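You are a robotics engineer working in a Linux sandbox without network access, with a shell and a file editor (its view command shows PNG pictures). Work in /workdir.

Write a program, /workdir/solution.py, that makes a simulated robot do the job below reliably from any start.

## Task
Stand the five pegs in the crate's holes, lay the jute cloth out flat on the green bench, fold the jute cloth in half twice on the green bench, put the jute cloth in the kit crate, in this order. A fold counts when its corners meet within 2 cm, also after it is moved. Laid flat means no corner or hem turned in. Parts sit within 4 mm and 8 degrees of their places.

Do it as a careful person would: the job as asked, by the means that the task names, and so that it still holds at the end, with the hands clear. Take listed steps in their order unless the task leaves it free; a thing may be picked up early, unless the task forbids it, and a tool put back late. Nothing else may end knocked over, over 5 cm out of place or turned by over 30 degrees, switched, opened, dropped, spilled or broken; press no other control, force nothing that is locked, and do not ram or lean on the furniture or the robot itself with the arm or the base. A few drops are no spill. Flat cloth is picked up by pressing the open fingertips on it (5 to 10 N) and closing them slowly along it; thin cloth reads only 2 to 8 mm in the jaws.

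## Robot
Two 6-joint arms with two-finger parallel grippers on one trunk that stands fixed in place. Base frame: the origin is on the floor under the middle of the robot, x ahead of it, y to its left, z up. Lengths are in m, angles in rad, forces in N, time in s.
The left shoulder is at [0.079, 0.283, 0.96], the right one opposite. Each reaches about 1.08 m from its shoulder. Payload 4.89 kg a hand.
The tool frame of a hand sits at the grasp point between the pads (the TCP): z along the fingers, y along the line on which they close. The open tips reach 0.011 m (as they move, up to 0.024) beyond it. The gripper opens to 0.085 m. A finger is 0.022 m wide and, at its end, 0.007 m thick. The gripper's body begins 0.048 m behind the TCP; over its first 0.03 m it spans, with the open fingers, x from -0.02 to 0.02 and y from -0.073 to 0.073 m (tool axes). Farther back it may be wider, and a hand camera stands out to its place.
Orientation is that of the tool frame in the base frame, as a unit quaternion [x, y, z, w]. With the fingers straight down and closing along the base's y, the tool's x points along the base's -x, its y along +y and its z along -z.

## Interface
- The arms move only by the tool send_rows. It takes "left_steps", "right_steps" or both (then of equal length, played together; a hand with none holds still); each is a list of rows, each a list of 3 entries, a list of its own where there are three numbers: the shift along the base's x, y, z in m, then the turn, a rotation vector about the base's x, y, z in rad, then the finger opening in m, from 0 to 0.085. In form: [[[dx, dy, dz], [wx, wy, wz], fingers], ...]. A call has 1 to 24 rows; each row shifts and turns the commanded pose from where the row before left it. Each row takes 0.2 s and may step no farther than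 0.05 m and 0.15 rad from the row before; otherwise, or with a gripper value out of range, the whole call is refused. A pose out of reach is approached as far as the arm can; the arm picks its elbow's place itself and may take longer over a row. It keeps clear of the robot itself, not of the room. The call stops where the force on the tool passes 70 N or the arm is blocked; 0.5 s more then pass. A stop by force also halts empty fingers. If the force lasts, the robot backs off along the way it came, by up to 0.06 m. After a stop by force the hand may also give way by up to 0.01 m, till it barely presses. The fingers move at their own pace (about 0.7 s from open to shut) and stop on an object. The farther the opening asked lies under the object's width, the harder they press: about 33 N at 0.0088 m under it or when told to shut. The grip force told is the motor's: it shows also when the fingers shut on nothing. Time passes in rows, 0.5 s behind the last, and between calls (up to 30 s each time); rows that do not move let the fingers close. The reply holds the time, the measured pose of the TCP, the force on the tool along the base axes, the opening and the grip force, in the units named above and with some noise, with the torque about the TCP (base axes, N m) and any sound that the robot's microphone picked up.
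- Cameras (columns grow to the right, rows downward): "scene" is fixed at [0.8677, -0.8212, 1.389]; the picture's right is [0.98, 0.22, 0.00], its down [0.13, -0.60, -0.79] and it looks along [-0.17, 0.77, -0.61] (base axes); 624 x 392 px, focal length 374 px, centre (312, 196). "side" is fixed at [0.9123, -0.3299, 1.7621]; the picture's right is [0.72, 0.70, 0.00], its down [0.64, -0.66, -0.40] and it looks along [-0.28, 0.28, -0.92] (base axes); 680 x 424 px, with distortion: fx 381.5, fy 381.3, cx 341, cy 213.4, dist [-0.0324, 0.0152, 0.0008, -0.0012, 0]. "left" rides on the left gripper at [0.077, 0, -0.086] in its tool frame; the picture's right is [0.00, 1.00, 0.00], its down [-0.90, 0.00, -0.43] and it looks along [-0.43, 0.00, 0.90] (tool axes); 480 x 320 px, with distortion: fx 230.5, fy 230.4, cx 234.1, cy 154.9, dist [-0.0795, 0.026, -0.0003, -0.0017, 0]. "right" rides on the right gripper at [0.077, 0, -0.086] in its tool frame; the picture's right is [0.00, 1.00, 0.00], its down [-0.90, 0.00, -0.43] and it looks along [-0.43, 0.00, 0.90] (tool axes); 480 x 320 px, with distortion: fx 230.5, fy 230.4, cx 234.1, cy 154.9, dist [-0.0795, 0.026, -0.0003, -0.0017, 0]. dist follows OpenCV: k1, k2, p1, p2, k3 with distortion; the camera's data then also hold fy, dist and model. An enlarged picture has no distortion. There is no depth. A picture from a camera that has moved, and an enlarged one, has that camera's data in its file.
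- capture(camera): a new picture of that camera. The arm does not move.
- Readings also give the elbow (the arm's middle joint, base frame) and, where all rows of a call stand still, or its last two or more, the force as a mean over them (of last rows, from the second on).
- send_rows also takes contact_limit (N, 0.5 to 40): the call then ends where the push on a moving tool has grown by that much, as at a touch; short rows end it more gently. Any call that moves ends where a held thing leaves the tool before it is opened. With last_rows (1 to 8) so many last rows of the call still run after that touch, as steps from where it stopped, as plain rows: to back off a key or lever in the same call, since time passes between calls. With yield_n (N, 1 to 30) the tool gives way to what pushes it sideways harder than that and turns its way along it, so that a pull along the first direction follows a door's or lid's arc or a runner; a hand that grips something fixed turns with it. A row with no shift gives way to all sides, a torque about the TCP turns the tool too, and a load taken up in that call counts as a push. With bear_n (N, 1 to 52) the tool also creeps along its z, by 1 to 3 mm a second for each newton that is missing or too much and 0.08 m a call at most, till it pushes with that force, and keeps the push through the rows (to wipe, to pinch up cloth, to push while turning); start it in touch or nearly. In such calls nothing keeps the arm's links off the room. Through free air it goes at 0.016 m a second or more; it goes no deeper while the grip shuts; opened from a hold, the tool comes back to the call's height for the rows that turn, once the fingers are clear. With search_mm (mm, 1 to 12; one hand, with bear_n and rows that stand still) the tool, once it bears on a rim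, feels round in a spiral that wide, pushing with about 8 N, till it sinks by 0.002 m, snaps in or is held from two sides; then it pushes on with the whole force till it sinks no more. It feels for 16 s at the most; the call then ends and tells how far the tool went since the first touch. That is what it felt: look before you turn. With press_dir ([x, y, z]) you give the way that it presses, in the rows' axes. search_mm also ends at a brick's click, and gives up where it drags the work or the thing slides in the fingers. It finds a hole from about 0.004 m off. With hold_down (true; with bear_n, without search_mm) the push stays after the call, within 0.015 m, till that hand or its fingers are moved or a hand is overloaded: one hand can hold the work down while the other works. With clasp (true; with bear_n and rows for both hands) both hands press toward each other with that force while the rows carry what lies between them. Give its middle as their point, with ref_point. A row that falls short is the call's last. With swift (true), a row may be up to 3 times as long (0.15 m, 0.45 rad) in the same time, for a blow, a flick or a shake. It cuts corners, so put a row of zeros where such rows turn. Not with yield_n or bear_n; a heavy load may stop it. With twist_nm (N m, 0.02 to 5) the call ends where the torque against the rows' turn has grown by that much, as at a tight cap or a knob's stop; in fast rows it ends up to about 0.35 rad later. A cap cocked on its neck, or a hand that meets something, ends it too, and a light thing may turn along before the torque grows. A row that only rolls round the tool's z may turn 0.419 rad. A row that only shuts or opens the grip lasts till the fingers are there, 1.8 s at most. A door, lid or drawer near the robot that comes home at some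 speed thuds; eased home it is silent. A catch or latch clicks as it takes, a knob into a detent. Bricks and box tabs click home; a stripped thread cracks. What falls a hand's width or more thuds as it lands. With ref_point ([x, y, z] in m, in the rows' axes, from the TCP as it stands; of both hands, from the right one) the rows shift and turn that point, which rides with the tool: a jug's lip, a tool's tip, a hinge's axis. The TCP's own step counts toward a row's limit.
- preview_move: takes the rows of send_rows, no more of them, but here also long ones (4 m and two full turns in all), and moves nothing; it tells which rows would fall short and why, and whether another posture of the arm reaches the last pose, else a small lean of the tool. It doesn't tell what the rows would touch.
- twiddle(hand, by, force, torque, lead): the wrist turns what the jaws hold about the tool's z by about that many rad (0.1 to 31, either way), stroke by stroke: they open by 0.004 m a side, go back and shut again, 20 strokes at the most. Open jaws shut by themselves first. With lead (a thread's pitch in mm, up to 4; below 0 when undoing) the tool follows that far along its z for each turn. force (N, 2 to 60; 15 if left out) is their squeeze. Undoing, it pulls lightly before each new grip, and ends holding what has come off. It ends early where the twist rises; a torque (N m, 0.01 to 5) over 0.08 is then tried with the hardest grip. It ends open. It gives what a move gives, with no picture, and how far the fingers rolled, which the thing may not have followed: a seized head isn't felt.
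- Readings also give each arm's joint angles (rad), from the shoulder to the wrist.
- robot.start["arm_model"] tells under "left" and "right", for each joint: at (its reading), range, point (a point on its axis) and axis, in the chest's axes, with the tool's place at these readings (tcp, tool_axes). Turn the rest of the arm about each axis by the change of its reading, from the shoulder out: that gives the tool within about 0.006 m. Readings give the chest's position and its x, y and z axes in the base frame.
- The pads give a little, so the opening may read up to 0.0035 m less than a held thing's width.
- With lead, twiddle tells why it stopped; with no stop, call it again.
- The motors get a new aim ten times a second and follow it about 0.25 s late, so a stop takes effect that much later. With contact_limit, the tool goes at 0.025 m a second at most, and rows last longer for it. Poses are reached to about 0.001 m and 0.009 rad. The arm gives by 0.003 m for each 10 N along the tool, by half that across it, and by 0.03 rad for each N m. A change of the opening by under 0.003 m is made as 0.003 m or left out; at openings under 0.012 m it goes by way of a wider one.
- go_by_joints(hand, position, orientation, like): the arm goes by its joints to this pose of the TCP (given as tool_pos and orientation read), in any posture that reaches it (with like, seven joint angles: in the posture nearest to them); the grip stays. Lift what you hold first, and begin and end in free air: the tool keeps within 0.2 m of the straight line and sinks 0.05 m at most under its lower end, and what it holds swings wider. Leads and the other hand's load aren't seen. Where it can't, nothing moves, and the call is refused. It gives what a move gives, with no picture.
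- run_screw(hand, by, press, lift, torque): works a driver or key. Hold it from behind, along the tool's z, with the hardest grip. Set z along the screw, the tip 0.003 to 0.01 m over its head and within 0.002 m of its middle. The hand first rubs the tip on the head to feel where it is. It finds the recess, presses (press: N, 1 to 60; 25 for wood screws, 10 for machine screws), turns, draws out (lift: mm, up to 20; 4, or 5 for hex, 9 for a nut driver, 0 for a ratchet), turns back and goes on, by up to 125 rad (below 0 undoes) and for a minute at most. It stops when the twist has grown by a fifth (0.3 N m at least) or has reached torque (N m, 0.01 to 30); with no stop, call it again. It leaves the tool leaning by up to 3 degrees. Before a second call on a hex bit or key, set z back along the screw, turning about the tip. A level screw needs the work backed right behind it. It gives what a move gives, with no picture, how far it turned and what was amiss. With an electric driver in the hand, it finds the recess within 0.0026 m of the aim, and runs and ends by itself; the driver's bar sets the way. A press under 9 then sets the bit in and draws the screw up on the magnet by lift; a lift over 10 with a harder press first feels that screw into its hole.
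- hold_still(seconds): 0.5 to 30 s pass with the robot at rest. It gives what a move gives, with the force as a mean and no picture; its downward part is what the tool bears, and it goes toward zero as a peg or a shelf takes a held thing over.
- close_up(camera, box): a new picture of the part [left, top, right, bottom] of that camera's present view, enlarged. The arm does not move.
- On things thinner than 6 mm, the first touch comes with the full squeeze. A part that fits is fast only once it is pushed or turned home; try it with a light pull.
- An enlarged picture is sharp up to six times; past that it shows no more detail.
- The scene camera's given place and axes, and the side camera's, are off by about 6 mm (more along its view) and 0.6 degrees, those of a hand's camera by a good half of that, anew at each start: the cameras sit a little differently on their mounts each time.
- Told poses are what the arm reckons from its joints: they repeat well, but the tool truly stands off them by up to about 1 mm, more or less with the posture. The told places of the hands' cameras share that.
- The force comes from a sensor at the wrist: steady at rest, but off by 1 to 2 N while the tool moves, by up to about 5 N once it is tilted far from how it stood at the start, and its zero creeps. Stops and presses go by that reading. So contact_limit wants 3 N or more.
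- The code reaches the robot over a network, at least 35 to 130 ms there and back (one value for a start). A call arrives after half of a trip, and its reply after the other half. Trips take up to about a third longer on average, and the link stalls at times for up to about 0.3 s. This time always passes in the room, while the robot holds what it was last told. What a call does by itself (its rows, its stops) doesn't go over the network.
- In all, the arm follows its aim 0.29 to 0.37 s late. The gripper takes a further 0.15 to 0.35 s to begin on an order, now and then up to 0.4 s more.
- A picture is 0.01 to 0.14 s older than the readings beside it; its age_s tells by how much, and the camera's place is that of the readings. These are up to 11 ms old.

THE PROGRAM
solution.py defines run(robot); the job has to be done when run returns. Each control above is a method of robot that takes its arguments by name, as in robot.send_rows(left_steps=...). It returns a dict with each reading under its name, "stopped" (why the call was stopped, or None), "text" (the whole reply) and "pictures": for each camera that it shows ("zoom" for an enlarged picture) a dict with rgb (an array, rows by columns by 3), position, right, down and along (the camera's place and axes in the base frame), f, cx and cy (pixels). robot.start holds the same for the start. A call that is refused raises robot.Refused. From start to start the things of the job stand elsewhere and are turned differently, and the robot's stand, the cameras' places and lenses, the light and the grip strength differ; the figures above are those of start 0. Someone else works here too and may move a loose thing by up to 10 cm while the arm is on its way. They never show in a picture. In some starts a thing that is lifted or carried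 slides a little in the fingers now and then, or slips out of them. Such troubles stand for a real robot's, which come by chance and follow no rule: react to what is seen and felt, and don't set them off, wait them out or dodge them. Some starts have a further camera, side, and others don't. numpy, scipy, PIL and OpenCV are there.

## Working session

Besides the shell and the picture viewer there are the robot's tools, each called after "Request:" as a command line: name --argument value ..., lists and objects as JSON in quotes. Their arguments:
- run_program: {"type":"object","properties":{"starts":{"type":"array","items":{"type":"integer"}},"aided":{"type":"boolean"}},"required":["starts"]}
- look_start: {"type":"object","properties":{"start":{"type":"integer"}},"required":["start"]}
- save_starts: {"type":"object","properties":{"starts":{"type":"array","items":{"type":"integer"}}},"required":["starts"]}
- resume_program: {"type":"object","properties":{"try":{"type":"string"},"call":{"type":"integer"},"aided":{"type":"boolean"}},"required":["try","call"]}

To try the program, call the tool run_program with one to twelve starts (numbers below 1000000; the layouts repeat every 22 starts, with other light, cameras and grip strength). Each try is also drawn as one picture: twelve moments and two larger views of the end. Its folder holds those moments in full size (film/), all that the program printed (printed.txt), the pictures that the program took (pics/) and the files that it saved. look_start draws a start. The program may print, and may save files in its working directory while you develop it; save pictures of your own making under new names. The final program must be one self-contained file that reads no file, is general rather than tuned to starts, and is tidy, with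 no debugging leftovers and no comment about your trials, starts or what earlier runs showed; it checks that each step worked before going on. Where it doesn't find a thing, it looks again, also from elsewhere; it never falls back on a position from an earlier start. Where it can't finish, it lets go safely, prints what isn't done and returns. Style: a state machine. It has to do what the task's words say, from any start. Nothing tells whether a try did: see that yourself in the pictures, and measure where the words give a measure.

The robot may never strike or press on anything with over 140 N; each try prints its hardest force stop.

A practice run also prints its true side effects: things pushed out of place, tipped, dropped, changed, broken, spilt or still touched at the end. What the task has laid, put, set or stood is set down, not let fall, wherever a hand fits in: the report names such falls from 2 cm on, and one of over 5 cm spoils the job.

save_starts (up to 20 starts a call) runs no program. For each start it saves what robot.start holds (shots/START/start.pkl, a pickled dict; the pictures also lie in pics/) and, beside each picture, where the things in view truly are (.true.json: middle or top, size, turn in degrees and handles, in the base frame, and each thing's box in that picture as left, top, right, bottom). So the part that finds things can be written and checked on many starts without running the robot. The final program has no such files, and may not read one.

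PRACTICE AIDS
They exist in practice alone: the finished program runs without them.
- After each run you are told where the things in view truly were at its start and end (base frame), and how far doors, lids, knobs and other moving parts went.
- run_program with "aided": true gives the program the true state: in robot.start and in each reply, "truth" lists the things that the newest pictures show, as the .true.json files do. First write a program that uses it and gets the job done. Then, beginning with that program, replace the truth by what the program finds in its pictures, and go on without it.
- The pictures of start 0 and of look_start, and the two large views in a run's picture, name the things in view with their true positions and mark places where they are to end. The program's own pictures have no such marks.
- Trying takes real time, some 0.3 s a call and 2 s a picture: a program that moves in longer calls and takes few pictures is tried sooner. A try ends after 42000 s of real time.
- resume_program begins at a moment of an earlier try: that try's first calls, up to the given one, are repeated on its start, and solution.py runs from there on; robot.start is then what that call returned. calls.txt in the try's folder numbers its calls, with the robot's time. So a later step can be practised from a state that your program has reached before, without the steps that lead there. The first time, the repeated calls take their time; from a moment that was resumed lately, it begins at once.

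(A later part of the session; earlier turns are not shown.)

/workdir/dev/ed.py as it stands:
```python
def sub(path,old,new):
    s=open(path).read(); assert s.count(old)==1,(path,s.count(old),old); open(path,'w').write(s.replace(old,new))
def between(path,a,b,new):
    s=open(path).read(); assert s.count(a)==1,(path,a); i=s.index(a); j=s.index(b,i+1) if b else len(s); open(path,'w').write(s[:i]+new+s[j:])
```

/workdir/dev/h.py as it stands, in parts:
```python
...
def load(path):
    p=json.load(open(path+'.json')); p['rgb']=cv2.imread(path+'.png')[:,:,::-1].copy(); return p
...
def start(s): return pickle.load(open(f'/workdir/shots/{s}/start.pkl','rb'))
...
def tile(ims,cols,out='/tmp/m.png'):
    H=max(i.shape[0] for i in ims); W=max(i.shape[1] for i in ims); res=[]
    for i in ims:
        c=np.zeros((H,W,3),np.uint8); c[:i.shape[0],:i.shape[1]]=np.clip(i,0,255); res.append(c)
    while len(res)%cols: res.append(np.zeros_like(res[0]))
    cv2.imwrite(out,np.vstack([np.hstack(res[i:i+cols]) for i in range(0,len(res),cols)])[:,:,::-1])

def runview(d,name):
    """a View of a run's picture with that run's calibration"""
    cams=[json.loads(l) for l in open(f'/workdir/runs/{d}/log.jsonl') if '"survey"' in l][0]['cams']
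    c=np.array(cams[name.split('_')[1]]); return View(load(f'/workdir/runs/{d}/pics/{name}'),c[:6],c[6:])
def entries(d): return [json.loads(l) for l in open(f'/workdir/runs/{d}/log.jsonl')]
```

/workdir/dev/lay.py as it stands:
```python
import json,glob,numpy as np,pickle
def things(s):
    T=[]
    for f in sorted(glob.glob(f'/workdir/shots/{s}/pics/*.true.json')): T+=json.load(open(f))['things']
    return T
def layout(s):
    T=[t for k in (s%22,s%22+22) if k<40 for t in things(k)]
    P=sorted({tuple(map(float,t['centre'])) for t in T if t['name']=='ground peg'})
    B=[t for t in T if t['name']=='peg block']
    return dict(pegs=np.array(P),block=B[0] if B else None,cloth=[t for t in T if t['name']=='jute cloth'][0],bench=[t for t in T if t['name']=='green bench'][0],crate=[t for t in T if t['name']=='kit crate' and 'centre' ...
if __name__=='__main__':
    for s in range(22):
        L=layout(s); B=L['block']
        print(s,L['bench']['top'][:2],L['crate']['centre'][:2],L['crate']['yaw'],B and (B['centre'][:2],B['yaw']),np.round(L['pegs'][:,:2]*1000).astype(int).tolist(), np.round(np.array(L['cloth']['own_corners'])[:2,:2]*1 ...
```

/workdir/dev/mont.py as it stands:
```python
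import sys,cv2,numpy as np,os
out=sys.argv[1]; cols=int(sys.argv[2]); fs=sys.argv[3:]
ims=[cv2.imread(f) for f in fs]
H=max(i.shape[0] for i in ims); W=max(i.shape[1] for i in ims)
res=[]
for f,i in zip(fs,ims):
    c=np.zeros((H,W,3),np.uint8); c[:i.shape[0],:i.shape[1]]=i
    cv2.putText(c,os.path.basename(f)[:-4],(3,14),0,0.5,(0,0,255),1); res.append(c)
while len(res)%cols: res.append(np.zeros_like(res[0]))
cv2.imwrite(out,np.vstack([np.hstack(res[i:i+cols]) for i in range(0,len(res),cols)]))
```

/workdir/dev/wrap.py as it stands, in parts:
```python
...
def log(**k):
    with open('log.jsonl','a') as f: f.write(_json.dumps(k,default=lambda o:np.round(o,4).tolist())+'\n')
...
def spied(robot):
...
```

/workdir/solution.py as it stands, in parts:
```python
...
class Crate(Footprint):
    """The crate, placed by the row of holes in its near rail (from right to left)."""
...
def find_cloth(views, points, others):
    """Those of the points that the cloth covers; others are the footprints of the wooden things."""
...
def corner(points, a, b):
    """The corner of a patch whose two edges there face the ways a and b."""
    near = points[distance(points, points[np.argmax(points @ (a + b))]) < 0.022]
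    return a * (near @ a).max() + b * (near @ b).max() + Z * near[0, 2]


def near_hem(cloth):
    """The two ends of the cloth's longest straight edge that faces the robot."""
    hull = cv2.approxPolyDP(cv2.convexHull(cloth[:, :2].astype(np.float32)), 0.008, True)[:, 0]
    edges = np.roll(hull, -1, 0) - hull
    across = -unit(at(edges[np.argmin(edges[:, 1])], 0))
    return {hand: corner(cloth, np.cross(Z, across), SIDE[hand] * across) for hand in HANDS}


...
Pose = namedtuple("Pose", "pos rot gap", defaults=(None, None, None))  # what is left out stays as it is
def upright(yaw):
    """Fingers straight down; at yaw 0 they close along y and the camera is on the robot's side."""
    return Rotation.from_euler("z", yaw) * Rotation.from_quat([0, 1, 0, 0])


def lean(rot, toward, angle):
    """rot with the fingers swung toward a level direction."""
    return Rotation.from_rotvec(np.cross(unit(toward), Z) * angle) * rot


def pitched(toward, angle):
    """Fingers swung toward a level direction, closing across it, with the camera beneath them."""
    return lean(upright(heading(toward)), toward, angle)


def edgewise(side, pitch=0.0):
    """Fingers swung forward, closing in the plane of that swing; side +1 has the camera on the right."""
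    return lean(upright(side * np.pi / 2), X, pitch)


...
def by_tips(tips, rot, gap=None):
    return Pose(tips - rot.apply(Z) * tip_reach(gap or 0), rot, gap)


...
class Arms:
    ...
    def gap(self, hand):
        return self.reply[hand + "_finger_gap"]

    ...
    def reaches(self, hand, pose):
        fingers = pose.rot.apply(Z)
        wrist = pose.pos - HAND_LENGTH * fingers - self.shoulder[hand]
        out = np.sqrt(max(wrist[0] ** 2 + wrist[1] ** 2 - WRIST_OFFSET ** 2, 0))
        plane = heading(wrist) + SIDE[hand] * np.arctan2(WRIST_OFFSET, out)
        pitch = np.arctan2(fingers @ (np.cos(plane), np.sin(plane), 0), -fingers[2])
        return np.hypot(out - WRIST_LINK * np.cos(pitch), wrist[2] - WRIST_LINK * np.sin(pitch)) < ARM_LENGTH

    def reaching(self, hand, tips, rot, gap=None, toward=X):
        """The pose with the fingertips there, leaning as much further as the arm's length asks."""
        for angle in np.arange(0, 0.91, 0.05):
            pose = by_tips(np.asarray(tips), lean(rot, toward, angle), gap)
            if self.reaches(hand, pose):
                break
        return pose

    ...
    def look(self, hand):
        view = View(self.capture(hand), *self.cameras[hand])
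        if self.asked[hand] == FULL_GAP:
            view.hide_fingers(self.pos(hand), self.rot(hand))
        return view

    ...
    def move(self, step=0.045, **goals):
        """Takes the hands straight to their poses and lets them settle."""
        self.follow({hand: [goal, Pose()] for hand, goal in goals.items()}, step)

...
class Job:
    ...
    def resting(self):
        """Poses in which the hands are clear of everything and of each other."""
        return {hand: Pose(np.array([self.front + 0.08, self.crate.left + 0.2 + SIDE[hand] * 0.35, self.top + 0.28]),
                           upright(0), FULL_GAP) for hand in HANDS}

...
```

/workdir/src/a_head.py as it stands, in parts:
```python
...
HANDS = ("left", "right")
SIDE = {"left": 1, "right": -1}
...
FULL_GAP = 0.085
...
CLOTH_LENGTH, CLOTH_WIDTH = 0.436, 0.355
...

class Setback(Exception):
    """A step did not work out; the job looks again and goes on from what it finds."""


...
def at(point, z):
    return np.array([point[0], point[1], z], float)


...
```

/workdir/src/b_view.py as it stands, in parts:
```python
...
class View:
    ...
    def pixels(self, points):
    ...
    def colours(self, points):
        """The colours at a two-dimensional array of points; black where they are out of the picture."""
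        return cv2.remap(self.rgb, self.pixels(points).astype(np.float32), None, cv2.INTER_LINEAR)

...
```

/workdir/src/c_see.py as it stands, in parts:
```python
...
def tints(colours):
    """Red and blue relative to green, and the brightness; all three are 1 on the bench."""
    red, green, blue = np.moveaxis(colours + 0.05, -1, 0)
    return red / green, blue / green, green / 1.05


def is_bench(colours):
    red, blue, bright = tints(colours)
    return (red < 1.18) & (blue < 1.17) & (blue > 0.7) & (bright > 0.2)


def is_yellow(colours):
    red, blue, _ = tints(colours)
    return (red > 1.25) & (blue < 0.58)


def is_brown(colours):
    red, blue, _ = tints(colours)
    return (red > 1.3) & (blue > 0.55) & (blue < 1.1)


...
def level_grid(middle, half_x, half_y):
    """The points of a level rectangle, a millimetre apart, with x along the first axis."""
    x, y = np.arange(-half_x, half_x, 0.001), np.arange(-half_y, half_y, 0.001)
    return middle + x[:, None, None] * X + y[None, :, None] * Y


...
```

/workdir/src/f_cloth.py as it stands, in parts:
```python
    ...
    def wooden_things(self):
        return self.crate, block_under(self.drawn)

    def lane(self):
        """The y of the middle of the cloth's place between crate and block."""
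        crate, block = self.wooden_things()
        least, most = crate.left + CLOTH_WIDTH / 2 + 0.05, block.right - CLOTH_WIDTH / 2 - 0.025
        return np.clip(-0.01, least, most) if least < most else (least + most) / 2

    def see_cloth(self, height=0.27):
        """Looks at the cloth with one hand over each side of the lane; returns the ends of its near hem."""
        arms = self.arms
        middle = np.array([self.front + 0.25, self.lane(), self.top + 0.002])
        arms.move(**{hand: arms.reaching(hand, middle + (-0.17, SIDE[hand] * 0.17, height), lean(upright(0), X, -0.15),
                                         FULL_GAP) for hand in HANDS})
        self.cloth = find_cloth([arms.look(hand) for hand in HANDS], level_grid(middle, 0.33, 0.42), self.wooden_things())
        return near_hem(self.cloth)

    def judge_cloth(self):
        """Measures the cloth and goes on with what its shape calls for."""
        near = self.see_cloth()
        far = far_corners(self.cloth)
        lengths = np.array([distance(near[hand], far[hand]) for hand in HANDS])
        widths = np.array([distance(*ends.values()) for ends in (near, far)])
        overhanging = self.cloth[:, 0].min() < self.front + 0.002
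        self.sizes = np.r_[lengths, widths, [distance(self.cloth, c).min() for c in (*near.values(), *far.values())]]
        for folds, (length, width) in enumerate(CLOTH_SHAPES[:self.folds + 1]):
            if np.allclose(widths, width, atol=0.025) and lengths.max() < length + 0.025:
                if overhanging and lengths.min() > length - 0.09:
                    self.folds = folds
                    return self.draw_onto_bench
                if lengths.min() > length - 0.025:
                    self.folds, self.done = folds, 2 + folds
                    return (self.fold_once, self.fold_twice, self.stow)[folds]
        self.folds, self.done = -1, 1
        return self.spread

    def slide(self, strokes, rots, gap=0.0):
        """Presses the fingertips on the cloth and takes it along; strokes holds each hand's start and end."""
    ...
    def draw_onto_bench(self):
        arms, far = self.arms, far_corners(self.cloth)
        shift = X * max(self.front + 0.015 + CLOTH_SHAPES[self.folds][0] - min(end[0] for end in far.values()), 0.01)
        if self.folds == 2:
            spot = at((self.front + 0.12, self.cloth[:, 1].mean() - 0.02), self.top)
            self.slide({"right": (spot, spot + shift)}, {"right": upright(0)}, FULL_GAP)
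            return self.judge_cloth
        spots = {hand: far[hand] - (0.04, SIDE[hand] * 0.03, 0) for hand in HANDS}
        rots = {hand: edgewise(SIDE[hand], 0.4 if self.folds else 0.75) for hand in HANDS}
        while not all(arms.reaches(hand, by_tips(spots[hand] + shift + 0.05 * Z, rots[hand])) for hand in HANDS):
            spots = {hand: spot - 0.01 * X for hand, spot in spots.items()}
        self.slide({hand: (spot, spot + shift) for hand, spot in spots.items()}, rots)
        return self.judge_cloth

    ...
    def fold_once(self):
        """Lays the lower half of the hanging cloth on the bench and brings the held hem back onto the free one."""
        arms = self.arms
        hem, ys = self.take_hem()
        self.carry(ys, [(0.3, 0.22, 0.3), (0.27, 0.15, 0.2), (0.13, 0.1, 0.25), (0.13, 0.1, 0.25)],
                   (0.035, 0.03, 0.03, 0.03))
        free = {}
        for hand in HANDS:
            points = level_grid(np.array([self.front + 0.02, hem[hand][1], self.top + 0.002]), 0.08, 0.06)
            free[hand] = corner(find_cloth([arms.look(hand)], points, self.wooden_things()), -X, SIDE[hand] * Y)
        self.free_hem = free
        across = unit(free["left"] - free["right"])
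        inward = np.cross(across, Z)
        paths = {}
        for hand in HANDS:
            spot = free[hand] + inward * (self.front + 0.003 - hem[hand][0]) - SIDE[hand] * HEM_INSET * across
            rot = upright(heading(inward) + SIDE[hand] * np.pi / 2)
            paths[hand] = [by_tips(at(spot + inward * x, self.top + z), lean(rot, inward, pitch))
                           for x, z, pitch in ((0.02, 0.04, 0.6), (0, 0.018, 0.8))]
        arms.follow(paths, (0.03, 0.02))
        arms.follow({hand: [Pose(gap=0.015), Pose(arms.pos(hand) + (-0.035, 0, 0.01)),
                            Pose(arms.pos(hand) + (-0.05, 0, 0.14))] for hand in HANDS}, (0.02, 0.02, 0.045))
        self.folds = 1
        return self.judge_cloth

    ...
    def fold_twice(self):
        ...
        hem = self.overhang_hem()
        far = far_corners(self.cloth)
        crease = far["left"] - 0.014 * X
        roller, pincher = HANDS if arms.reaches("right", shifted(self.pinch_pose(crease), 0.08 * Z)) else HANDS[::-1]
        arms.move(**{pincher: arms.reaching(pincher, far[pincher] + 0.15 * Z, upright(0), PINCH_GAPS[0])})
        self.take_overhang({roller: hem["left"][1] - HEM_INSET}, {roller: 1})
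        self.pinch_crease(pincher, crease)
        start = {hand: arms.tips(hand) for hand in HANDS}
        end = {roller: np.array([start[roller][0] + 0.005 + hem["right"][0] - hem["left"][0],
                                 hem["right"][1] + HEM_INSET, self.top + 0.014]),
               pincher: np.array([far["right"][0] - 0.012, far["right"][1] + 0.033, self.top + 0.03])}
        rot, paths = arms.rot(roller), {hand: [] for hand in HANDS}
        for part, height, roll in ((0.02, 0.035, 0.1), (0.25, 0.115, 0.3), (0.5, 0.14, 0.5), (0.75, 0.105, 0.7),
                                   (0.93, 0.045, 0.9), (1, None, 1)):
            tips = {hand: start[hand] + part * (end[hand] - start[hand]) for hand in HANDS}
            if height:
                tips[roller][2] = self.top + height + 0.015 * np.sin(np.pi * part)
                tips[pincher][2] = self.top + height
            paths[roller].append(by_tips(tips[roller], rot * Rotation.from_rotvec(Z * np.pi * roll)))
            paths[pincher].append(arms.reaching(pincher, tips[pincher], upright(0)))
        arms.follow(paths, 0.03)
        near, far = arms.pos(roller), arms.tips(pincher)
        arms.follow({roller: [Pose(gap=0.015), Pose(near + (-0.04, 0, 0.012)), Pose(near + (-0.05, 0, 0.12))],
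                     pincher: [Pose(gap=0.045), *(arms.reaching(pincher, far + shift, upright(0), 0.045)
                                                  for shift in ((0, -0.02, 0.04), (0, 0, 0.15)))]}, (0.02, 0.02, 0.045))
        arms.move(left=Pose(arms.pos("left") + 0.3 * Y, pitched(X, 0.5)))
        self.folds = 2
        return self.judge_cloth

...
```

```bash
cd /workdir; for s in 0 43 52 53 54 55 56; do python3 dev/lg.py 023_start$s judge_cloth | head -5| cut -c1-12,60-260; done; python3 dev/lg.py 023_start0 | awk '/pinch_crease/{f=1} f' | head -8 | cut -c1-260;  python3 dev/lg.py 023_start53 | awk '/pinch_crease/{f=1} f' | cut -c1-260; grep -h odd runs/023*/log.jsonl | cut -c1-200 | grep -v blocked
```

```text
 232.4 n156 ] -90.0 sizes [244.8 225.8 346.4 340.4   2.1   2.7  13.5   8.5] -> spread
 269.2 n172 ] -90.0 sizes [441.4 437.9 356.4 353.    4.4   2.4   3.2   3.6] -> fold_once
 306.1 n190 ] -90.0 sizes [222.1 224.9 362.2 360.    5.2   2.6   4.2   2.8] -> fold_twice
 349.1 n208 ] -90.0 sizes [231.5 225.6 181.  190.2   4.3   7.8   8.5   3.6] -> draw_onto_bench
 357.9 n214 ] -90.0 sizes [239.3 230.3 185.  143.3   3.6   6.8   1.    2.8] -> spread
 236.8 n156 ] -90.0 sizes [293.8 219.8 344.  307.    2.8   2.7  16.1   7.8] -> spread
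 274.5 n172 ] -90.0 sizes [439.9 437.6 355.1 357.    5.2   4.    3.6   5. ] -> fold_once
 313.2 n190 ] -90.0 sizes [221.2 222.9 359.7 361.    4.    5.7   3.6   3.6] -> fold_twice
 357.3 n208 ] -90.0 sizes [221.2 219.4 181.4 194.    1.5   8.9   7.3   2.2] -> draw_onto_bench
 367.1 n214 ] -90.0 sizes [235.  222.7 184.1 150.1   2.9   4.4   1.    2.8] -> spread
 234.1 n156 ] -90.0 sizes [251.9 223.7 343.9 342.1   2.3   1.9  14.4   7.1] -> spread
 271.0 n172 ] -90.0 sizes [436.4 443.2 356.9 356.1   5.    1.7   3.6   4.2] -> fold_once
 308.5 n190 ] -90.0 sizes [218.9 226.9 360.  361.    4.3   2.6   2.8   2.2] -> fold_twice
 352.7 n208 ] -90.0 sizes [218.9 225.4 184.1 195.1   5.8   7.2   2.2   9.1] -> draw_onto_bench
 361.5 n214 ] -90.0 sizes [237.4 228.6 185.1 143.1   5.2   4.3   1.    3.6] -> spread
 237.9 n156 ] -90.0 sizes [244.5 219.5 345.8 341.7   3.    2.6  13.9   7.1] -> spread
 275.0 n172 ] -90.0 sizes [437.3 434.9 354.4 356.    3.1   2.9   4.2   4.2] -> fold_once
 312.7 n190 ] -90.0 sizes [222.  222.2 357.4 360.    3.9   3.    3.6   2.8] -> fold_twice
 355.9 n208 ] -90.0 sizes [235.  215.4 182.4 184.5   2.4  10.1   7.1   1. ] -> draw_onto_bench
 364.9 n214 ] -90.0 sizes [239.1 223.2 183.  167.6   2.3   8.1   1.    5.4] -> stow
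 236.3 n156 ] -90.0 sizes [222.1 222.9 343.1 434.2   1.8   2.    2.8   8.6] -> spread
 273.6 n172 ] -90.0 sizes [438.1 437.1 355.  356.    4.5   4.1   2.8   4.2] -> fold_once
 311.1 n190 ] -90.0 sizes [221.1 221.2 360.5 360.    4.7   4.5   4.2   2.2] -> fold_twice
 353.9 n208 ] -90.0 sizes [231.2 218.9 182.3 187.    3.5   8.6   3.2   5.4] -> draw_onto_bench
 362.7 n214 ] -90.0 sizes [239.1 224.7 183.5 144.2   2.4   6.2   1.    2.8] -> spread
 228.8 n156 ] -90.0 sizes [243.6 225.5 343.9 342.9   1.9   1.5  14.1  10. ] -> spread
 268.3 n172 ] -90.0 sizes [438.8 434.5 357.1 355.    4.4   4.4   3.6   4.2] -> fold_once
 306.9 n190 ] -90.0 sizes [222.3 221.8 362.4 360.    5.3   7.3   4.2   2.2] -> fold_twice
 349.2 n208 ] -90.0 sizes [221.5 215.  179.2 195.    3.4  10.6   2.2   2.2] -> draw_onto_bench
 357.9 n214 ] -90.0 sizes [232.  225.5 182.4 143.    2.4   6.6   1.    7.6] -> spread
 243.9 n156 ] -90.0 sizes [295.  219.1 342.7 302.1   1.2   2.1  16.4   6.4] -> spread
 282.6 n172 ] -90.0 sizes [439.4 434.9 355.2 356.    5.9   2.9   2.8   4.2] -> fold_once
 321.6 n190 ] -90.0 sizes [222.1 223.3 358.3 361.    7.2   3.7   3.6   2.8] -> fold_twice
 366.3 n208 ] -90.0 sizes [207.2 222.9 181.1 192.3   1.4   9.9   3.2  10.2] -> draw_onto_bench
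 375.8 n214 ] -90.0 sizes [231.7 227.2 180.4 151.2   2.4   7.4   1.    2.8] -> spread
 332.4 n201 pinch_crease gaps [5.9 2.9]
            C [[564, 168, 751], [574, -184, 741], [570, -184, 744], [562, 166, 753]] open 0.5
 345.2 n205 fold_twice gaps [45.5 14.3] crate [ 819. -370.] -90.0
            C [[561, -186, 744], [570, -185, 736], [564, -185, 737], [559, -181, 737]] open 0.26
 349.1 n208 see_cloth gaps [85.1 85.1] crate [ 819. -370.] -90.0 near [ 558.5  -10.9  557.2 -191.9] far [ 789.4  -27.   781.4 -217. ] lane -0.01 area 41882
            C [[561, -186, 744], [570, -185, 736], [564, -185, 737], [559, -181, 737]] open 0.26
 349.1 n208 judge_cloth gaps [85.1 85.1] crate [ 819. -370.] -90.0 sizes [231.5 225.6 181.  190.2   4.3   7.8   8.5   3.6] -> draw_onto_bench
 355.8 n211 draw_onto_bench gaps [85.1 85.1] crate [ 819. -370.] -90.0
 339.3 n201 pinch_crease gaps [5.9 3. ]
            C [[564, 203, 751], [573, -147, 739], [568, -147, 740], [561, 202, 753]] open 0.5
 352.0 n205 fold_twice gaps [44.4 14.8] crate [ 818. -320.] -90.0
            C [[564, -152, 741], [569, -148, 734], [560, -147, 731], [564, -151, 736]] open 0.26
 355.9 n208 see_cloth gaps [85.1 85.1] crate [ 818. -320.] -90.0 near [ 558.    22.2  563.7 -160.1] far [ 792.4    6.3  778.4 -177.7] lane 0.028 area 39835
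            C [[564, -152, 741], [569, -148, 734], [560, -147, 731], [564, -151, 736]] open 0.26
 355.9 n208 judge_cloth gaps [85.1 85.1] crate [ 818. -320.] -90.0 sizes [235.  215.4 182.4 184.5   2.4  10.1   7.1   1. ] -> draw_onto_bench
 362.8 n211 draw_onto_bench gaps [85.1 85.1] crate [ 818. -320.] -90.0
            C [[603, -154, 748], [605, -150, 741], [597, -148, 743], [602, -152, 743]] open 0.26
 364.9 n214 see_cloth gaps [85.1 85.1] crate [ 818. -320.] -90.0 near [ 597.4   24.4  598.3 -158.6] far [ 835.4    1.3  821.4 -165.7] lane 0.028 area 40183
            C [[603, -154, 748], [605, -150, 741], [597, -148, 743], [602, -152, 743]] open 0.26
 364.9 n214 judge_cloth gaps [85.1 85.1] crate [ 818. -320.] -90.0 sizes [239.1 223.2 183.  167.6   2.3   8.1   1.    5.4] -> stow
 373.5 n220 see_cloth gaps [85.1 85.1] crate [ 818. -320.] -90.0 near [ 560.    23.2  564.6 -156.2] far [ 794.4  -26.7  785.4 -166.7] lane 0.028 area 38224
            C [[565, -153, 744], [569, -149, 735], [561, -148, 735], [565, -152, 739]] open 0.26
 375.9 n222 read_crate gaps [85.1 85.1] holeerr [1.1 0.1 0.7 0.1] free [] crate [ 818. -320.] -90.0
 384.9 n225 take_overhang gaps [85.1  5.9] crate [ 818. -320.] -90.0
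            C [[562, -151, 752], [566, -148, 746], [558, -146, 752], [561, -152, 751]] open 0.26
 399.8 n229 stow gaps [85.1 35.5] crate [ 818. -320.] -90.0
            C [[727, -398, 752], [725, -400, 746], [718, -396, 747], [723, -402, 747]] open 0.27
 403.2 n231 read_crate gaps [85.1 85.1] holeerr [1.1 0.1 0.7 0.1] free [] crate [ 818. -320.] -90.0
 403.2 n231 check_crate gaps [85.1 85.1] crate [ 818. -320.] -90.0
            C [[727, -398, 752], [725, -400, 746], [718, -396, 747], [723, -402, 747]] open 0.27
{"t": 272.6, "n": 174, "odd": ["hardest press of base, trunk or arm so far: 68 N"]}
{"t": 273.9, "n": 175, "odd": ["hardest press of base, trunk or arm so far: 68 N"]}
{"t": 275.5, "n": 176, "odd": ["hardest press of base, trunk or arm so far: 68 N"]}
{"t": 278.9, "n": 177, "odd": ["hardest press of base, trunk or arm so far: 68 N"]}
{"t": 282.4, "n": 178, "odd": ["hardest press of base, trunk or arm so far: 68 N"]}
{"t": 284.4, "n": 179, "odd": ["hardest press of base, trunk or arm so far: 68 N"]}
{"t": 290.2, "n": 183, "odd": ["the right forearm leant on something, up to 25 N", "hardest press of base, trunk or arm so far: 92 N"]}
{"t": 291.7, "n": 184, "odd": ["the right forearm leant on something, up to 21 N", "hardest press of base, trunk or arm so far: 92 N"]}
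{"t": 293.1, "n": 185, "odd": ["hardest press of base, trunk or arm so far: 92 N"]}
{"t": 296.6, "n": 186, "odd": ["hardest press of base, trunk or arm so far: 92 N"]}
{"t": 300.0, "n": 187, "odd": ["hardest press of base, trunk or arm so far: 92 N"]}
{"t": 302.1, "n": 188, "odd": ["hardest press of base, trunk or arm so far: 92 N"]}
{"t": 308.4, "n": 192, "odd": ["hardest press of base, trunk or arm so far: 92 N"]}
{"t": 309.7, "n": 193, "odd": ["hardest press of base, trunk or arm so far: 92 N"]}
{"t": 311.1, "n": 194, "odd": ["hardest press of base, trunk or arm so far: 92 N"]}
{"t": 314.5, "n": 195, "odd": ["hardest press of base, trunk or arm so far: 92 N"]}
{"t": 318.0, "n": 196, "odd": ["hardest press of base, trunk or arm so far: 92 N"]}
{"t": 320.0, "n": 197, "odd": ["hardest press of base, trunk or arm so far: 92 N"]}
{"t": 326.8, "n": 201, "odd": ["hardest press of base, trunk or arm so far: 101 N"]}
{"t": 328.1, "n": 202, "odd": ["hardest press of base, trunk or arm so far: 101 N"]}
{"t": 329.5, "n": 203, "odd": ["hardest press of base, trunk or arm so far: 101 N"]}
{"t": 333.0, "n": 204, "odd": ["hardest press of base, trunk or arm so far: 101 N"]}
{"t": 336.4, "n": 205, "odd": ["hardest press of base, trunk or arm so far: 101 N"]}
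{"t": 338.4, "n": 206, "odd": ["hardest press of base, trunk or arm so far: 101 N"]}
{"t": 344.9, "n": 210, "odd": ["hardest press of base, trunk or arm so far: 101 N"]}
{"t": 346.3, "n": 211, "odd": ["hardest press of base, trunk or arm so far: 101 N"]}
{"t": 347.9, "n": 212, "odd": ["hardest press of base, trunk or arm so far: 101 N"]}
{"t": 351.3, "n": 213, "odd": ["hardest press of base, trunk or arm so far: 101 N"]}
{"t": 354.8, "n": 214, "odd": ["hardest press of base, trunk or arm so far: 101 N"]}
{"t": 356.8, "n": 215, "odd": ["hardest press of base, trunk or arm so far: 101 N"]}
```

```bash
cd /workdir; cat >> dev/h.py <<'E'
def pairs(d):
    """names of consecutive left/right pictures"""
    N=sorted(os.path.basename(f)[:-4] for f in glob.glob(f'/workdir/runs/{d}/pics/*.png'))
    return [(a,b) for a,b in zip(N,N[1:]) if a.endswith('left') and b.endswith('right') and int(b[:3])==int(a[:3])+1]
def rect(d,n,mid,hx,hy,scale=1):
    v=runview(d,n); g=np.array(entries(d)[0]['cams'][n.split('_')[1]][6:]); im=v.colours(level_grid(np.array(mid),hx,hy))*g
    im=im*(150/np.percentile(im,80))
    return cv2.resize(im[::-1,::-1],None,fx=scale,fy=scale,interpolation=cv2.INTER_CUBIC)
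E
cat > /tmp/t.py <<'E'
exec(open('/workdir/dev/h.py').read())
ims=[]
for s,y in ((0,-0.1),(43,-0.02),(55,-0.1),(56,-0.1)):
    d=f'023_start{s}'; P=pairs(d); 
    print(P[-14:-10])
    for k in (-8,-7):
        for n in P[k]: ims.append(rect(d,n,(0.7,y,0.744),0.17,0.15,1))
tile(ims,4)
E
python3 /tmp/t.py
```

```text
[('185_left', '186_right'), ('192_left', '193_right'), ('204_left', '205_right'), ('211_left', '212_right')]
[('184_left', '185_right'), ('191_left', '192_right'), ('203_left', '204_right'), ('210_left', '211_right')]
[('184_left', '185_right'), ('191_left', '192_right'), ('203_left', '204_right'), ('210_left', '211_right')]
[('184_left', '185_right'), ('191_left', '192_right'), ('203_left', '204_right'), ('209_left', '210_right')]
```

View /tmp/m.png

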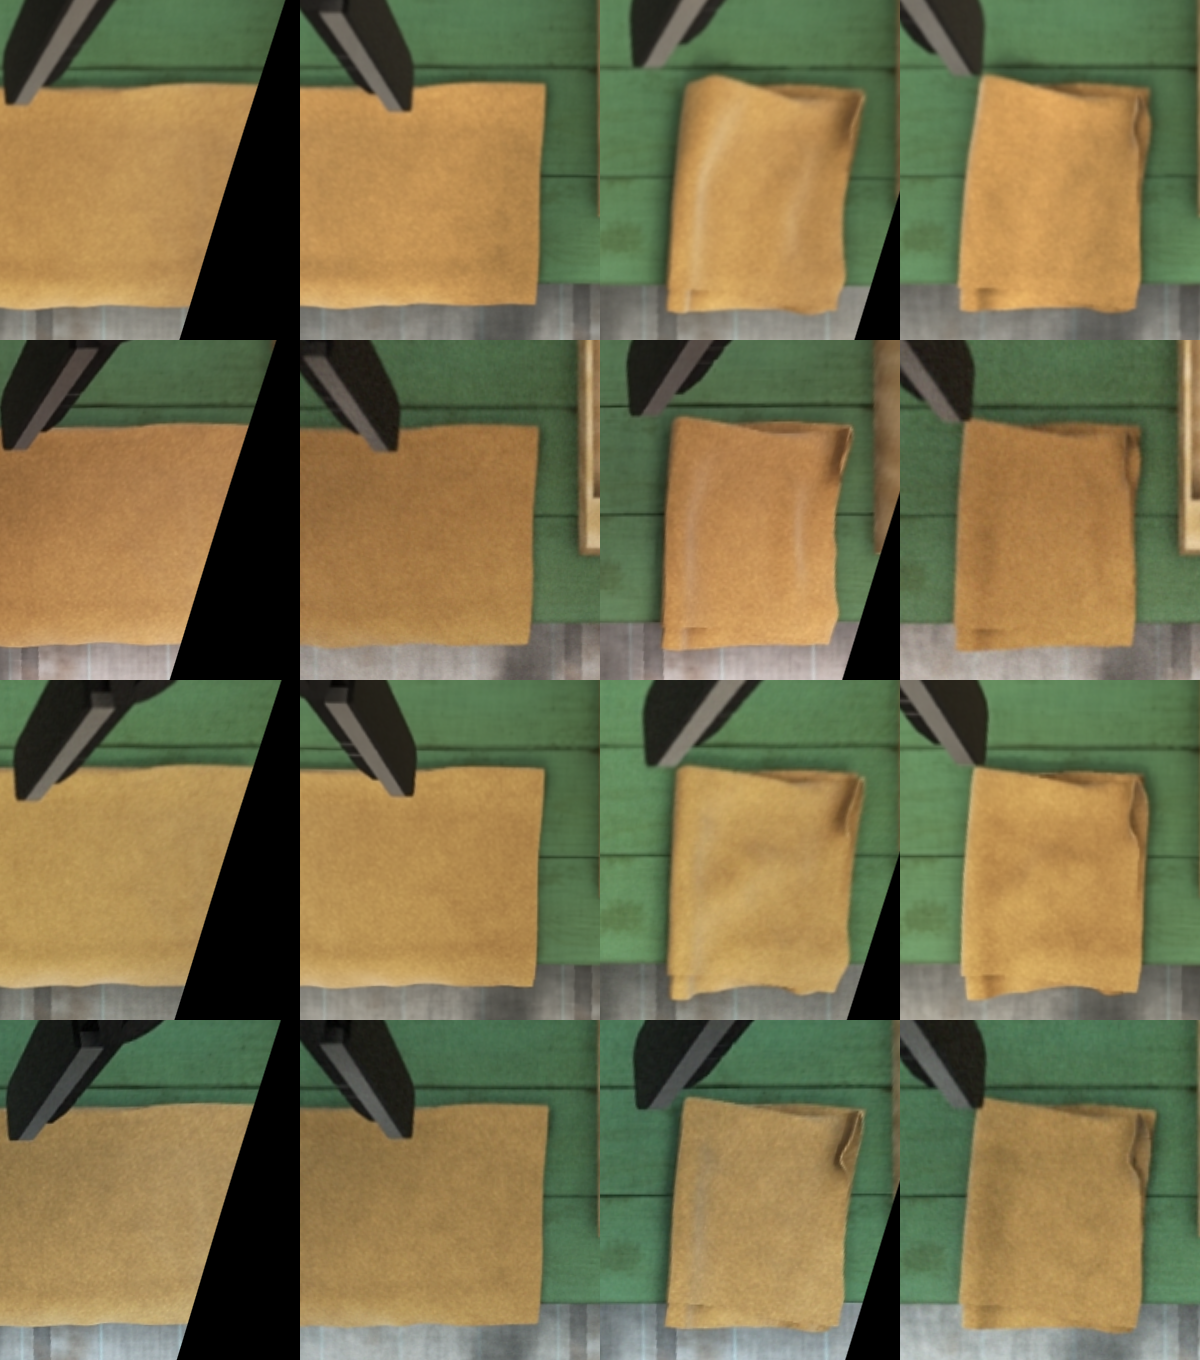

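```bash
cd /workdir; cat > /tmp/t.py <<'E'
exec(open('/workdir/dev/h.py').read())
ims=[]
for s,y in ((0,-0.1),(55,-0.1)):
    d=f'023_start{s}'; P=pairs(d)
    for n in P[-6]:
        ims.append(rect(d,n,(0.74,y,0.744),0.15,0.15,1.3))
        c=runview(d,n).colours(level_grid(np.array((0.74,y,0.744)),0.15,0.15)); r,b,g=tints(c)
        ims.append(cv2.resize(np.dstack([is_brown(c)*255,is_yellow(c)*255,is_bench(c)*255])[::-1,::-1].astype(np.uint8),None,fx=1.3,fy=1.3))
tile(ims,4)
E
python3 /tmp/t.py;  for s in 0 43 52 53 54 55 56; do python3 dev/lg.py 023_start$s fold_once fold_twice | grep " C "; done
```

```text
            C [[608, 169, 741], [609, -186, 741], [605, -186, 745], [607, 167, 745]] open 0.52
            C [[561, -186, 744], [570, -185, 736], [564, -185, 737], [559, -181, 737]] open 0.26
            C [[612, 258, 741], [614, -97, 741], [609, -95, 744], [612, 258, 745]] open 0.52
            C [[563, -102, 742], [571, -99, 738], [566, -96, 737], [567, -103, 738]] open 0.26
            C [[611, 258, 741], [612, -97, 741], [607, -97, 745], [612, 258, 745]] open 0.52
            C [[562, -102, 743], [570, -99, 736], [564, -98, 737], [564, -99, 738]] open 0.27
            C [[612, 208, 741], [612, -147, 741], [606, -146, 743], [609, 208, 744]] open 0.52
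            C [[564, -152, 741], [569, -148, 734], [560, -147, 731], [564, -151, 736]] open 0.26
            C [[613, 162, 741], [614, -193, 741], [608, -193, 743], [611, 160, 745]] open 0.53
            C [[563, -200, 744], [570, -195, 735], [563, -195, 734], [561, -196, 735]] open 0.25
            C [[611, 175, 741], [613, -180, 741], [606, -178, 741], [607, 174, 744]] open 0.52
            C [[557, -186, 739], [570, -184, 733], [562, -181, 729], [557, -182, 727]] open 0.26
            C [[610, 168, 741], [610, -187, 741], [604, -187, 743], [606, 165, 741]] open 0.52
            C [[562, -187, 748], [570, -186, 736], [564, -186, 734], [557, -184, 741]] open 0.27
```

View /tmp/m.png

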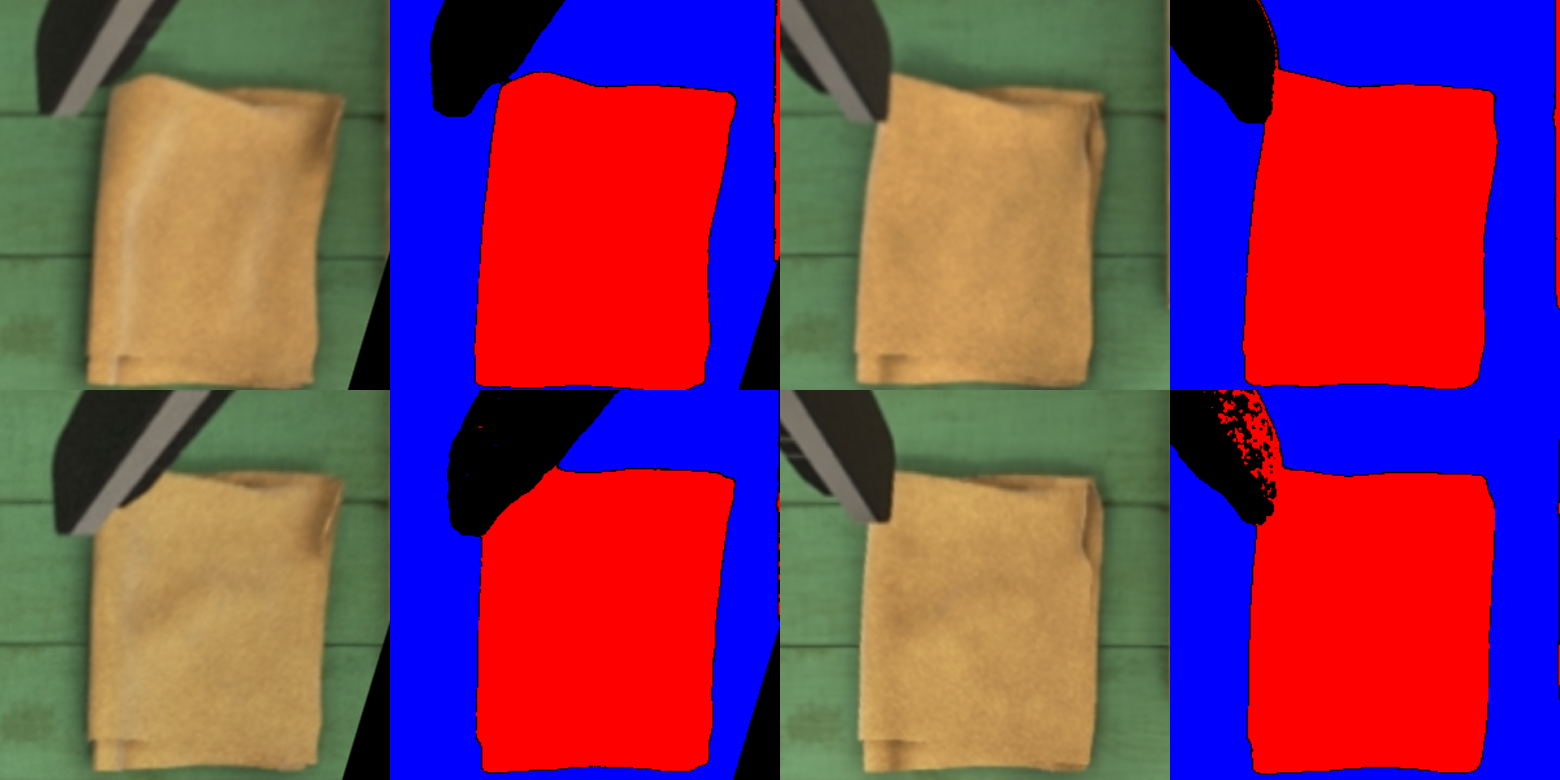

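```bash
cd /workdir; cat > dev/mkres.py <<'E'
"""usage: mkres.py run runner  -> solution.py with the job's knowledge from that run's log"""
import sys,json,glob,numpy as np
d,runner=sys.argv[1:3]
E=[json.loads(l) for l in open(f'/workdir/runs/{d}/log.jsonl')]
sv=[e for e in E if e.get('tag')=='survey'][0]
holes=[e for e in E if e.get('tag')=='read_crate' and 'holes' in e][-1]['holes']
drawn=[e['peg'][0] for e in E if e.get('tag')=='take_peg' and 'peg' in e and abs(e['peg'][0][2]-e['peg'][1][2])>0.09]
src=''.join(open(f).read() for f in sorted(glob.glob('/workdir/src/[a-z]_*.py')))+open('/workdir/dev/wrap.py').read()
src+=f'''
def restored(robot):
    import pickle
    robot.start.setdefault('arm_model',{{'left':{{'point':[[0.06,0.42,0]]}},'right':{{'point':[[0.06,-0.42,0]]}}}})
    job,spy=spied(robot); A=job.arms
    job.top,job.front={sv['top']},{sv['front']}; job.crate=Crate(np.array({holes})); job.drawn=[np.array(p) for p in {drawn}]
    A.cameras={{h:(np.array(c[:6]),np.array(c[6:])) for h,c in {sv['cams']}.items()}}
    A.asked={{h:0 if A.gap(h)<0.012 else min(round(A.gap(h)*200)/200,FULL_GAP) for h in HANDS}}; job.done=1
    log(tag='survey',t=0,n=0,gaps=[0,0],top=job.top,front=job.front,cams={sv['cams']})
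    log(tag='read_crate',t=0,n=0,gaps=[0,0],holes=job.crate.holes)
    return job,spy
'''
open('/workdir/solution.py','w').write(src+open(f'/workdir/dev/{runner}.py').read())
E
python3 - <<'E'
exec(open('dev/ed.py').read())
between('src/f_cloth.py','    def see_cloth','    def judge_cloth','''    def see_cloth(self, height=0.27):
        """Looks at the cloth with a hand over each of its sides, or over its middle once it is small."""
        arms = self.arms
        middle = np.array([self.front + 0.25, self.lane(), self.top + 0.002 + 0.002 * max(self.folds, 0)])
        sides = {"right": -CLOTH_WIDTH / 4} if self.folds == 2 else {"left": 0.17, "right": -0.17}
        arms.move(**self.resting() | {hand: arms.reaching(hand, middle + (-0.17, y, height), lean(upright(0), X, -0.15),
                                                          FULL_GAP) for hand, y in sides.items()})
        self.cloth = find_cloth([arms.look(hand) for hand in sides], level_grid(middle, 0.33, 0.42), self.wooden_things())
        return near_hem(self.cloth)

''')
between('src/f_cloth.py','        spots = {hand: far[hand] - (0.04','        self.slide({hand: (spot, spot + shift) for hand, spot in spots','''        spots = {hand: at(far[hand] - (0.04, SIDE[hand] * 0.03, 0), self.top) for hand in HANDS}
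        while not all(arms.reaches(hand, by_tips(spots[hand] + shift + 0.04 * Z, edgewise(SIDE[hand], pitch)))
                      for hand, pitch in (("left", 0.75), ("right", 0.5))):
            spots = {hand: spot - 0.01 * X for hand, spot in spots.items()}
        rots = {hand: arms.reaching(hand, spots[hand] + shift + 0.04 * Z, edgewise(SIDE[hand], 0.3)).rot for hand in HANDS}
''')
sub('src/f_cloth.py',"(self.front + 0.003 - hem[hand][0])","(self.front + 0.006 - hem[hand][0])")
sub('src/f_cloth.py',"start[roller][0] + 0.005 + hem","start[roller][0] + 0.01 + hem")
sub('src/f_cloth.py','''np.array([far["right"][0] - 0.012, far["right"][1] + 0.033, self.top + 0.03])}''','''np.array([far["right"][0] + V['fx'], far["right"][1] + V['fy'], self.top + V['fz']])}''')
sub('src/f_cloth.py','''pincher: [Pose(gap=0.045), *(arms.reaching(pincher, far + shift, upright(0), 0.045)
                                                  for shift in ((0, -0.02, 0.04), (0, 0, 0.15)))]}''','''pincher: [Pose(gap=V['g']), *(arms.reaching(pincher, far + shift, upright(0), V['g'])
                                                  for shift in (V['rake'], (0, V['rake'][1], 0.15)))]}''')
sub('src/a_head.py','class Setback','V = dict(fx=-0.008, fy=0.033, fz=0.03, g=0.045, rake=(0, -0.02, 0.04))\n\n\nclass Setback')
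E
cat > dev/r_f2.py <<'E'
def side_looks(job):
    A=job.arms; c=corner(job.cloth,X,-Y)
    A.move(right=A.reaching('right',c+(0,0,0.08),upright(0),FULL_GAP)); A.look('right')
    A.move(right=by_tips(at(c+(-0.05,0,0),job.top+0.1),pitched(X,0.75),FULL_GAP)); A.look('right')
def run(robot):
    job,spy=restored(robot); job.folds=1
    V.update(VAR)
    job.judge_cloth()(); job.judge_cloth(); side_looks(job)
E
echo "VAR=dict(fy=0.03,fz=0.016,g=0.025,rake=(0,-0.05,0.0))" > dev/r_v.py; cat dev/r_f2.py >> dev/r_v.py; python3 dev/mkres.py 023_start0 r_v; python3 dev/lg.py 023_start0 fold_once judge_cloth | cut -c1-40;  python3 dev/lg.py 023_start45 spread judge_cloth | cut -c1-140 | head -5
```

```text
 232.4 n156 judge_cloth gaps [84.7 85.1]
 269.2 n172 judge_cloth gaps [85.1 85.1]
 302.6 n187 fold_once gaps [14.7 14.7] c
            C [[608, 169, 741], [609, -1
 306.1 n190 judge_cloth gaps [85.1 85.1]
 349.1 n208 judge_cloth gaps [85.1 85.1]
 357.9 n214 judge_cloth gaps [85.1 85.1]
 367.2 n222 judge_cloth gaps [85.1 85.1]
 376.5 n230 judge_cloth gaps [85.1 85.1]
 385.8 n238 judge_cloth gaps [85.1 85.1]
 395.1 n246 judge_cloth gaps [85.1 85.1]
 404.4 n254 judge_cloth gaps [85.1 85.1]
 227.3 n156 judge_cloth gaps [85.3 85.3] crate [ 866. -471.] -90.0 sizes [295.1 212.4 347.  299.    2.1   4.2  12.    5.4] -> spread
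 262.2 n169 spread gaps [29.6 29.6] crate [ 866. -471.] -90.0
            C [[1046, 68, 743], [1046, -286, 741], [615, -289, 724], [613, 62, 728]] open 0.98
 265.5 n172 judge_cloth gaps [85.3 85.3] crate [ 866. -471.] -90.0 sizes [431.8 424.1 360.  355.1  11.3   5.    2.8   3.6] -> draw_onto_benc
 284.4 n181 judge_cloth gaps [85.3 85.3] crate [ 867. -471.] -90.0 sizes [431.8 424.1 360.  355.1  11.3   4.9   2.8   4.2] -> draw_onto_benc
```

Request:
resume_program --try "023_start0" --call 187 --aided true

```text
start 0: the program ran to its end; ended at 355 s after 24 calls; force stops 0; side effects: none; picture: runs/024_start0/film.png
truly, at the start (base frame, m): ground peg middle [0.67, 0.26, 0.798], turned -82.0 degrees; ground peg middle [0.699, 0.313, 0.798], turned -82.0 degrees; ground peg middle [0.741, 0.27, 0.798], turned -82.0 degrees; ground peg middle [0.77, 0.323, 0.798], turned -82.0 degrees; ground peg middle [0.812, 0.28, 0.798], turned -82.0 degrees; jute cloth middle [0.791, -0.028, 0.743], its own corners [[0.688, 0.161, 0.741], [0.61, -0.175, 0.742], [0.663, -0.083, 0.742], [0.806, 0.04, 0.743]], 56% lying open; green bench top [0.86, -0.01, 0.74], turned -90.0 degrees; kit crate top [0.839, -0.37, 0.745], turned -90.0 degrees; peg block middle [0.739, 0.297, 0.757], turned -82.0 degrees; kit crate middle [0.82, -0.37, 0.76], turned -90.0 degrees
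truly, at the end (base frame, m): ground peg middle [0.678, -0.466, 0.798], turned 111.0 degrees; ground peg middle [0.678, -0.322, 0.798], turned 104.0 degrees; ground peg middle [0.678, -0.418, 0.798], turned 105.0 degrees; ground peg middle [0.678, -0.274, 0.798], turned 105.0 degrees; ground peg middle [0.678, -0.37, 0.798], turned 108.0 degrees; jute cloth middle [0.673, -0.112, 0.745], its own corners [[0.561, -0.185, 0.743], [0.565, -0.184, 0.734], [0.56, -0.183, 0.734], [0.562, -0.183, 0.737]], 26% lying open; green bench top [0.86, -0.01, 0.74], turned -90.0 degrees; kit crate top [0.839, -0.37, 0.745], turned -90.0 degrees; kit crate middle [0.819, -0.37, 0.76], turned -90.0 degrees; peg block middle [0.739, 0.297, 0.757], turned -82.0 degrees
```

```bash
cd /workdir; cat > dev/last3.sh <<'E'
#!/bin/bash
# last N pictures of given runs
n=$1; shift; F=""; for d in "$@"; do F="$F $(ls runs/$d/pics/*.png | tail -$n)"; done; python3 dev/mont.py /tmp/m.png $n $F
E
chmod +x dev/last3.sh; dev/last3.sh 3 024_start0; python3 dev/lg.py 024_start0 judge_cloth
```

```text
 306.1 n  3 judge_cloth gaps [85.1 85.1] crate [ 819. -370.] -90.0 sizes [220.9 223.7 358.2 360.    4.4   2.3   4.2   3.6] -> fold_twice
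 350.0 n 20 judge_cloth gaps [85.1 84.7] crate [ 819. -370.] -90.0 sizes [231.1 215.8 177.1 179.1   4.1   6.3   5.8   4.1] -> draw_onto_bench
```

View /tmp/m.png

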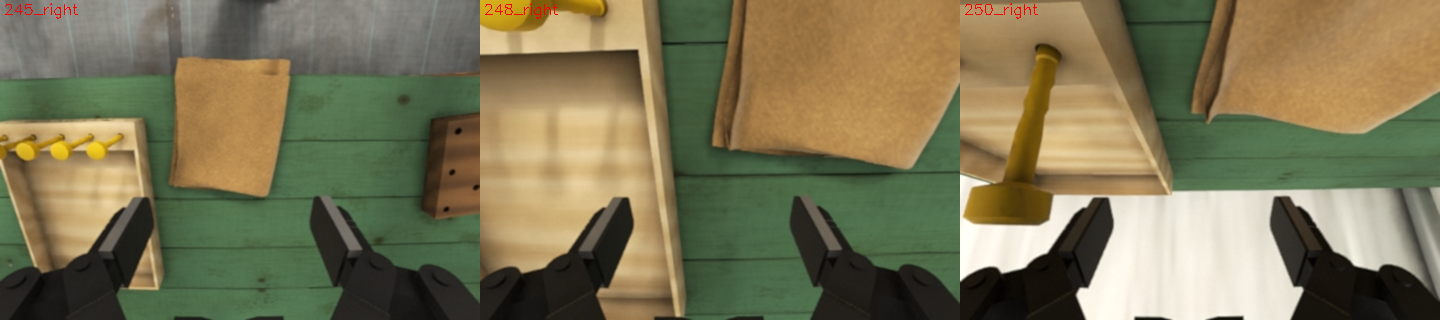

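```bash
cd /workdir; cat >> dev/h.py <<'E'
def tri(views,pix,guess):
    return optimize.least_squares(lambda p:np.concatenate([v.pixels(p)-q for v,q in zip(views,pix)]),guess,x_scale=0.001)
E
cat > /tmp/t.py <<'E'
exec(open('/workdir/dev/h.py').read())
d='024_start0'; V=[runview(d,n) for n in ('248_right','250_right')]
for px in (((233,147),(233,111)),((249,150),(249,123))):
    r=tri(V,px,np.array([0.78,-0.2,0.75])); print(r.x*1000,r.fun)
tile([cv2.resize(load(f'/workdir/runs/{d}/pics/{n}')['rgb'][40:180,200:340],None,fx=4,fy=4,interpolation=cv2.INTER_CUBIC) for n in ('248_right','250_right')],2)
E
python3 /tmp/t.py
```

```text
[ 772.12 -212.8   750.51] [ 0.45  0.   -0.47 -0.  ]
[ 768.9  -200.36  763.9 ] [ 1.08 -0.01 -1.17 -0.05]
```

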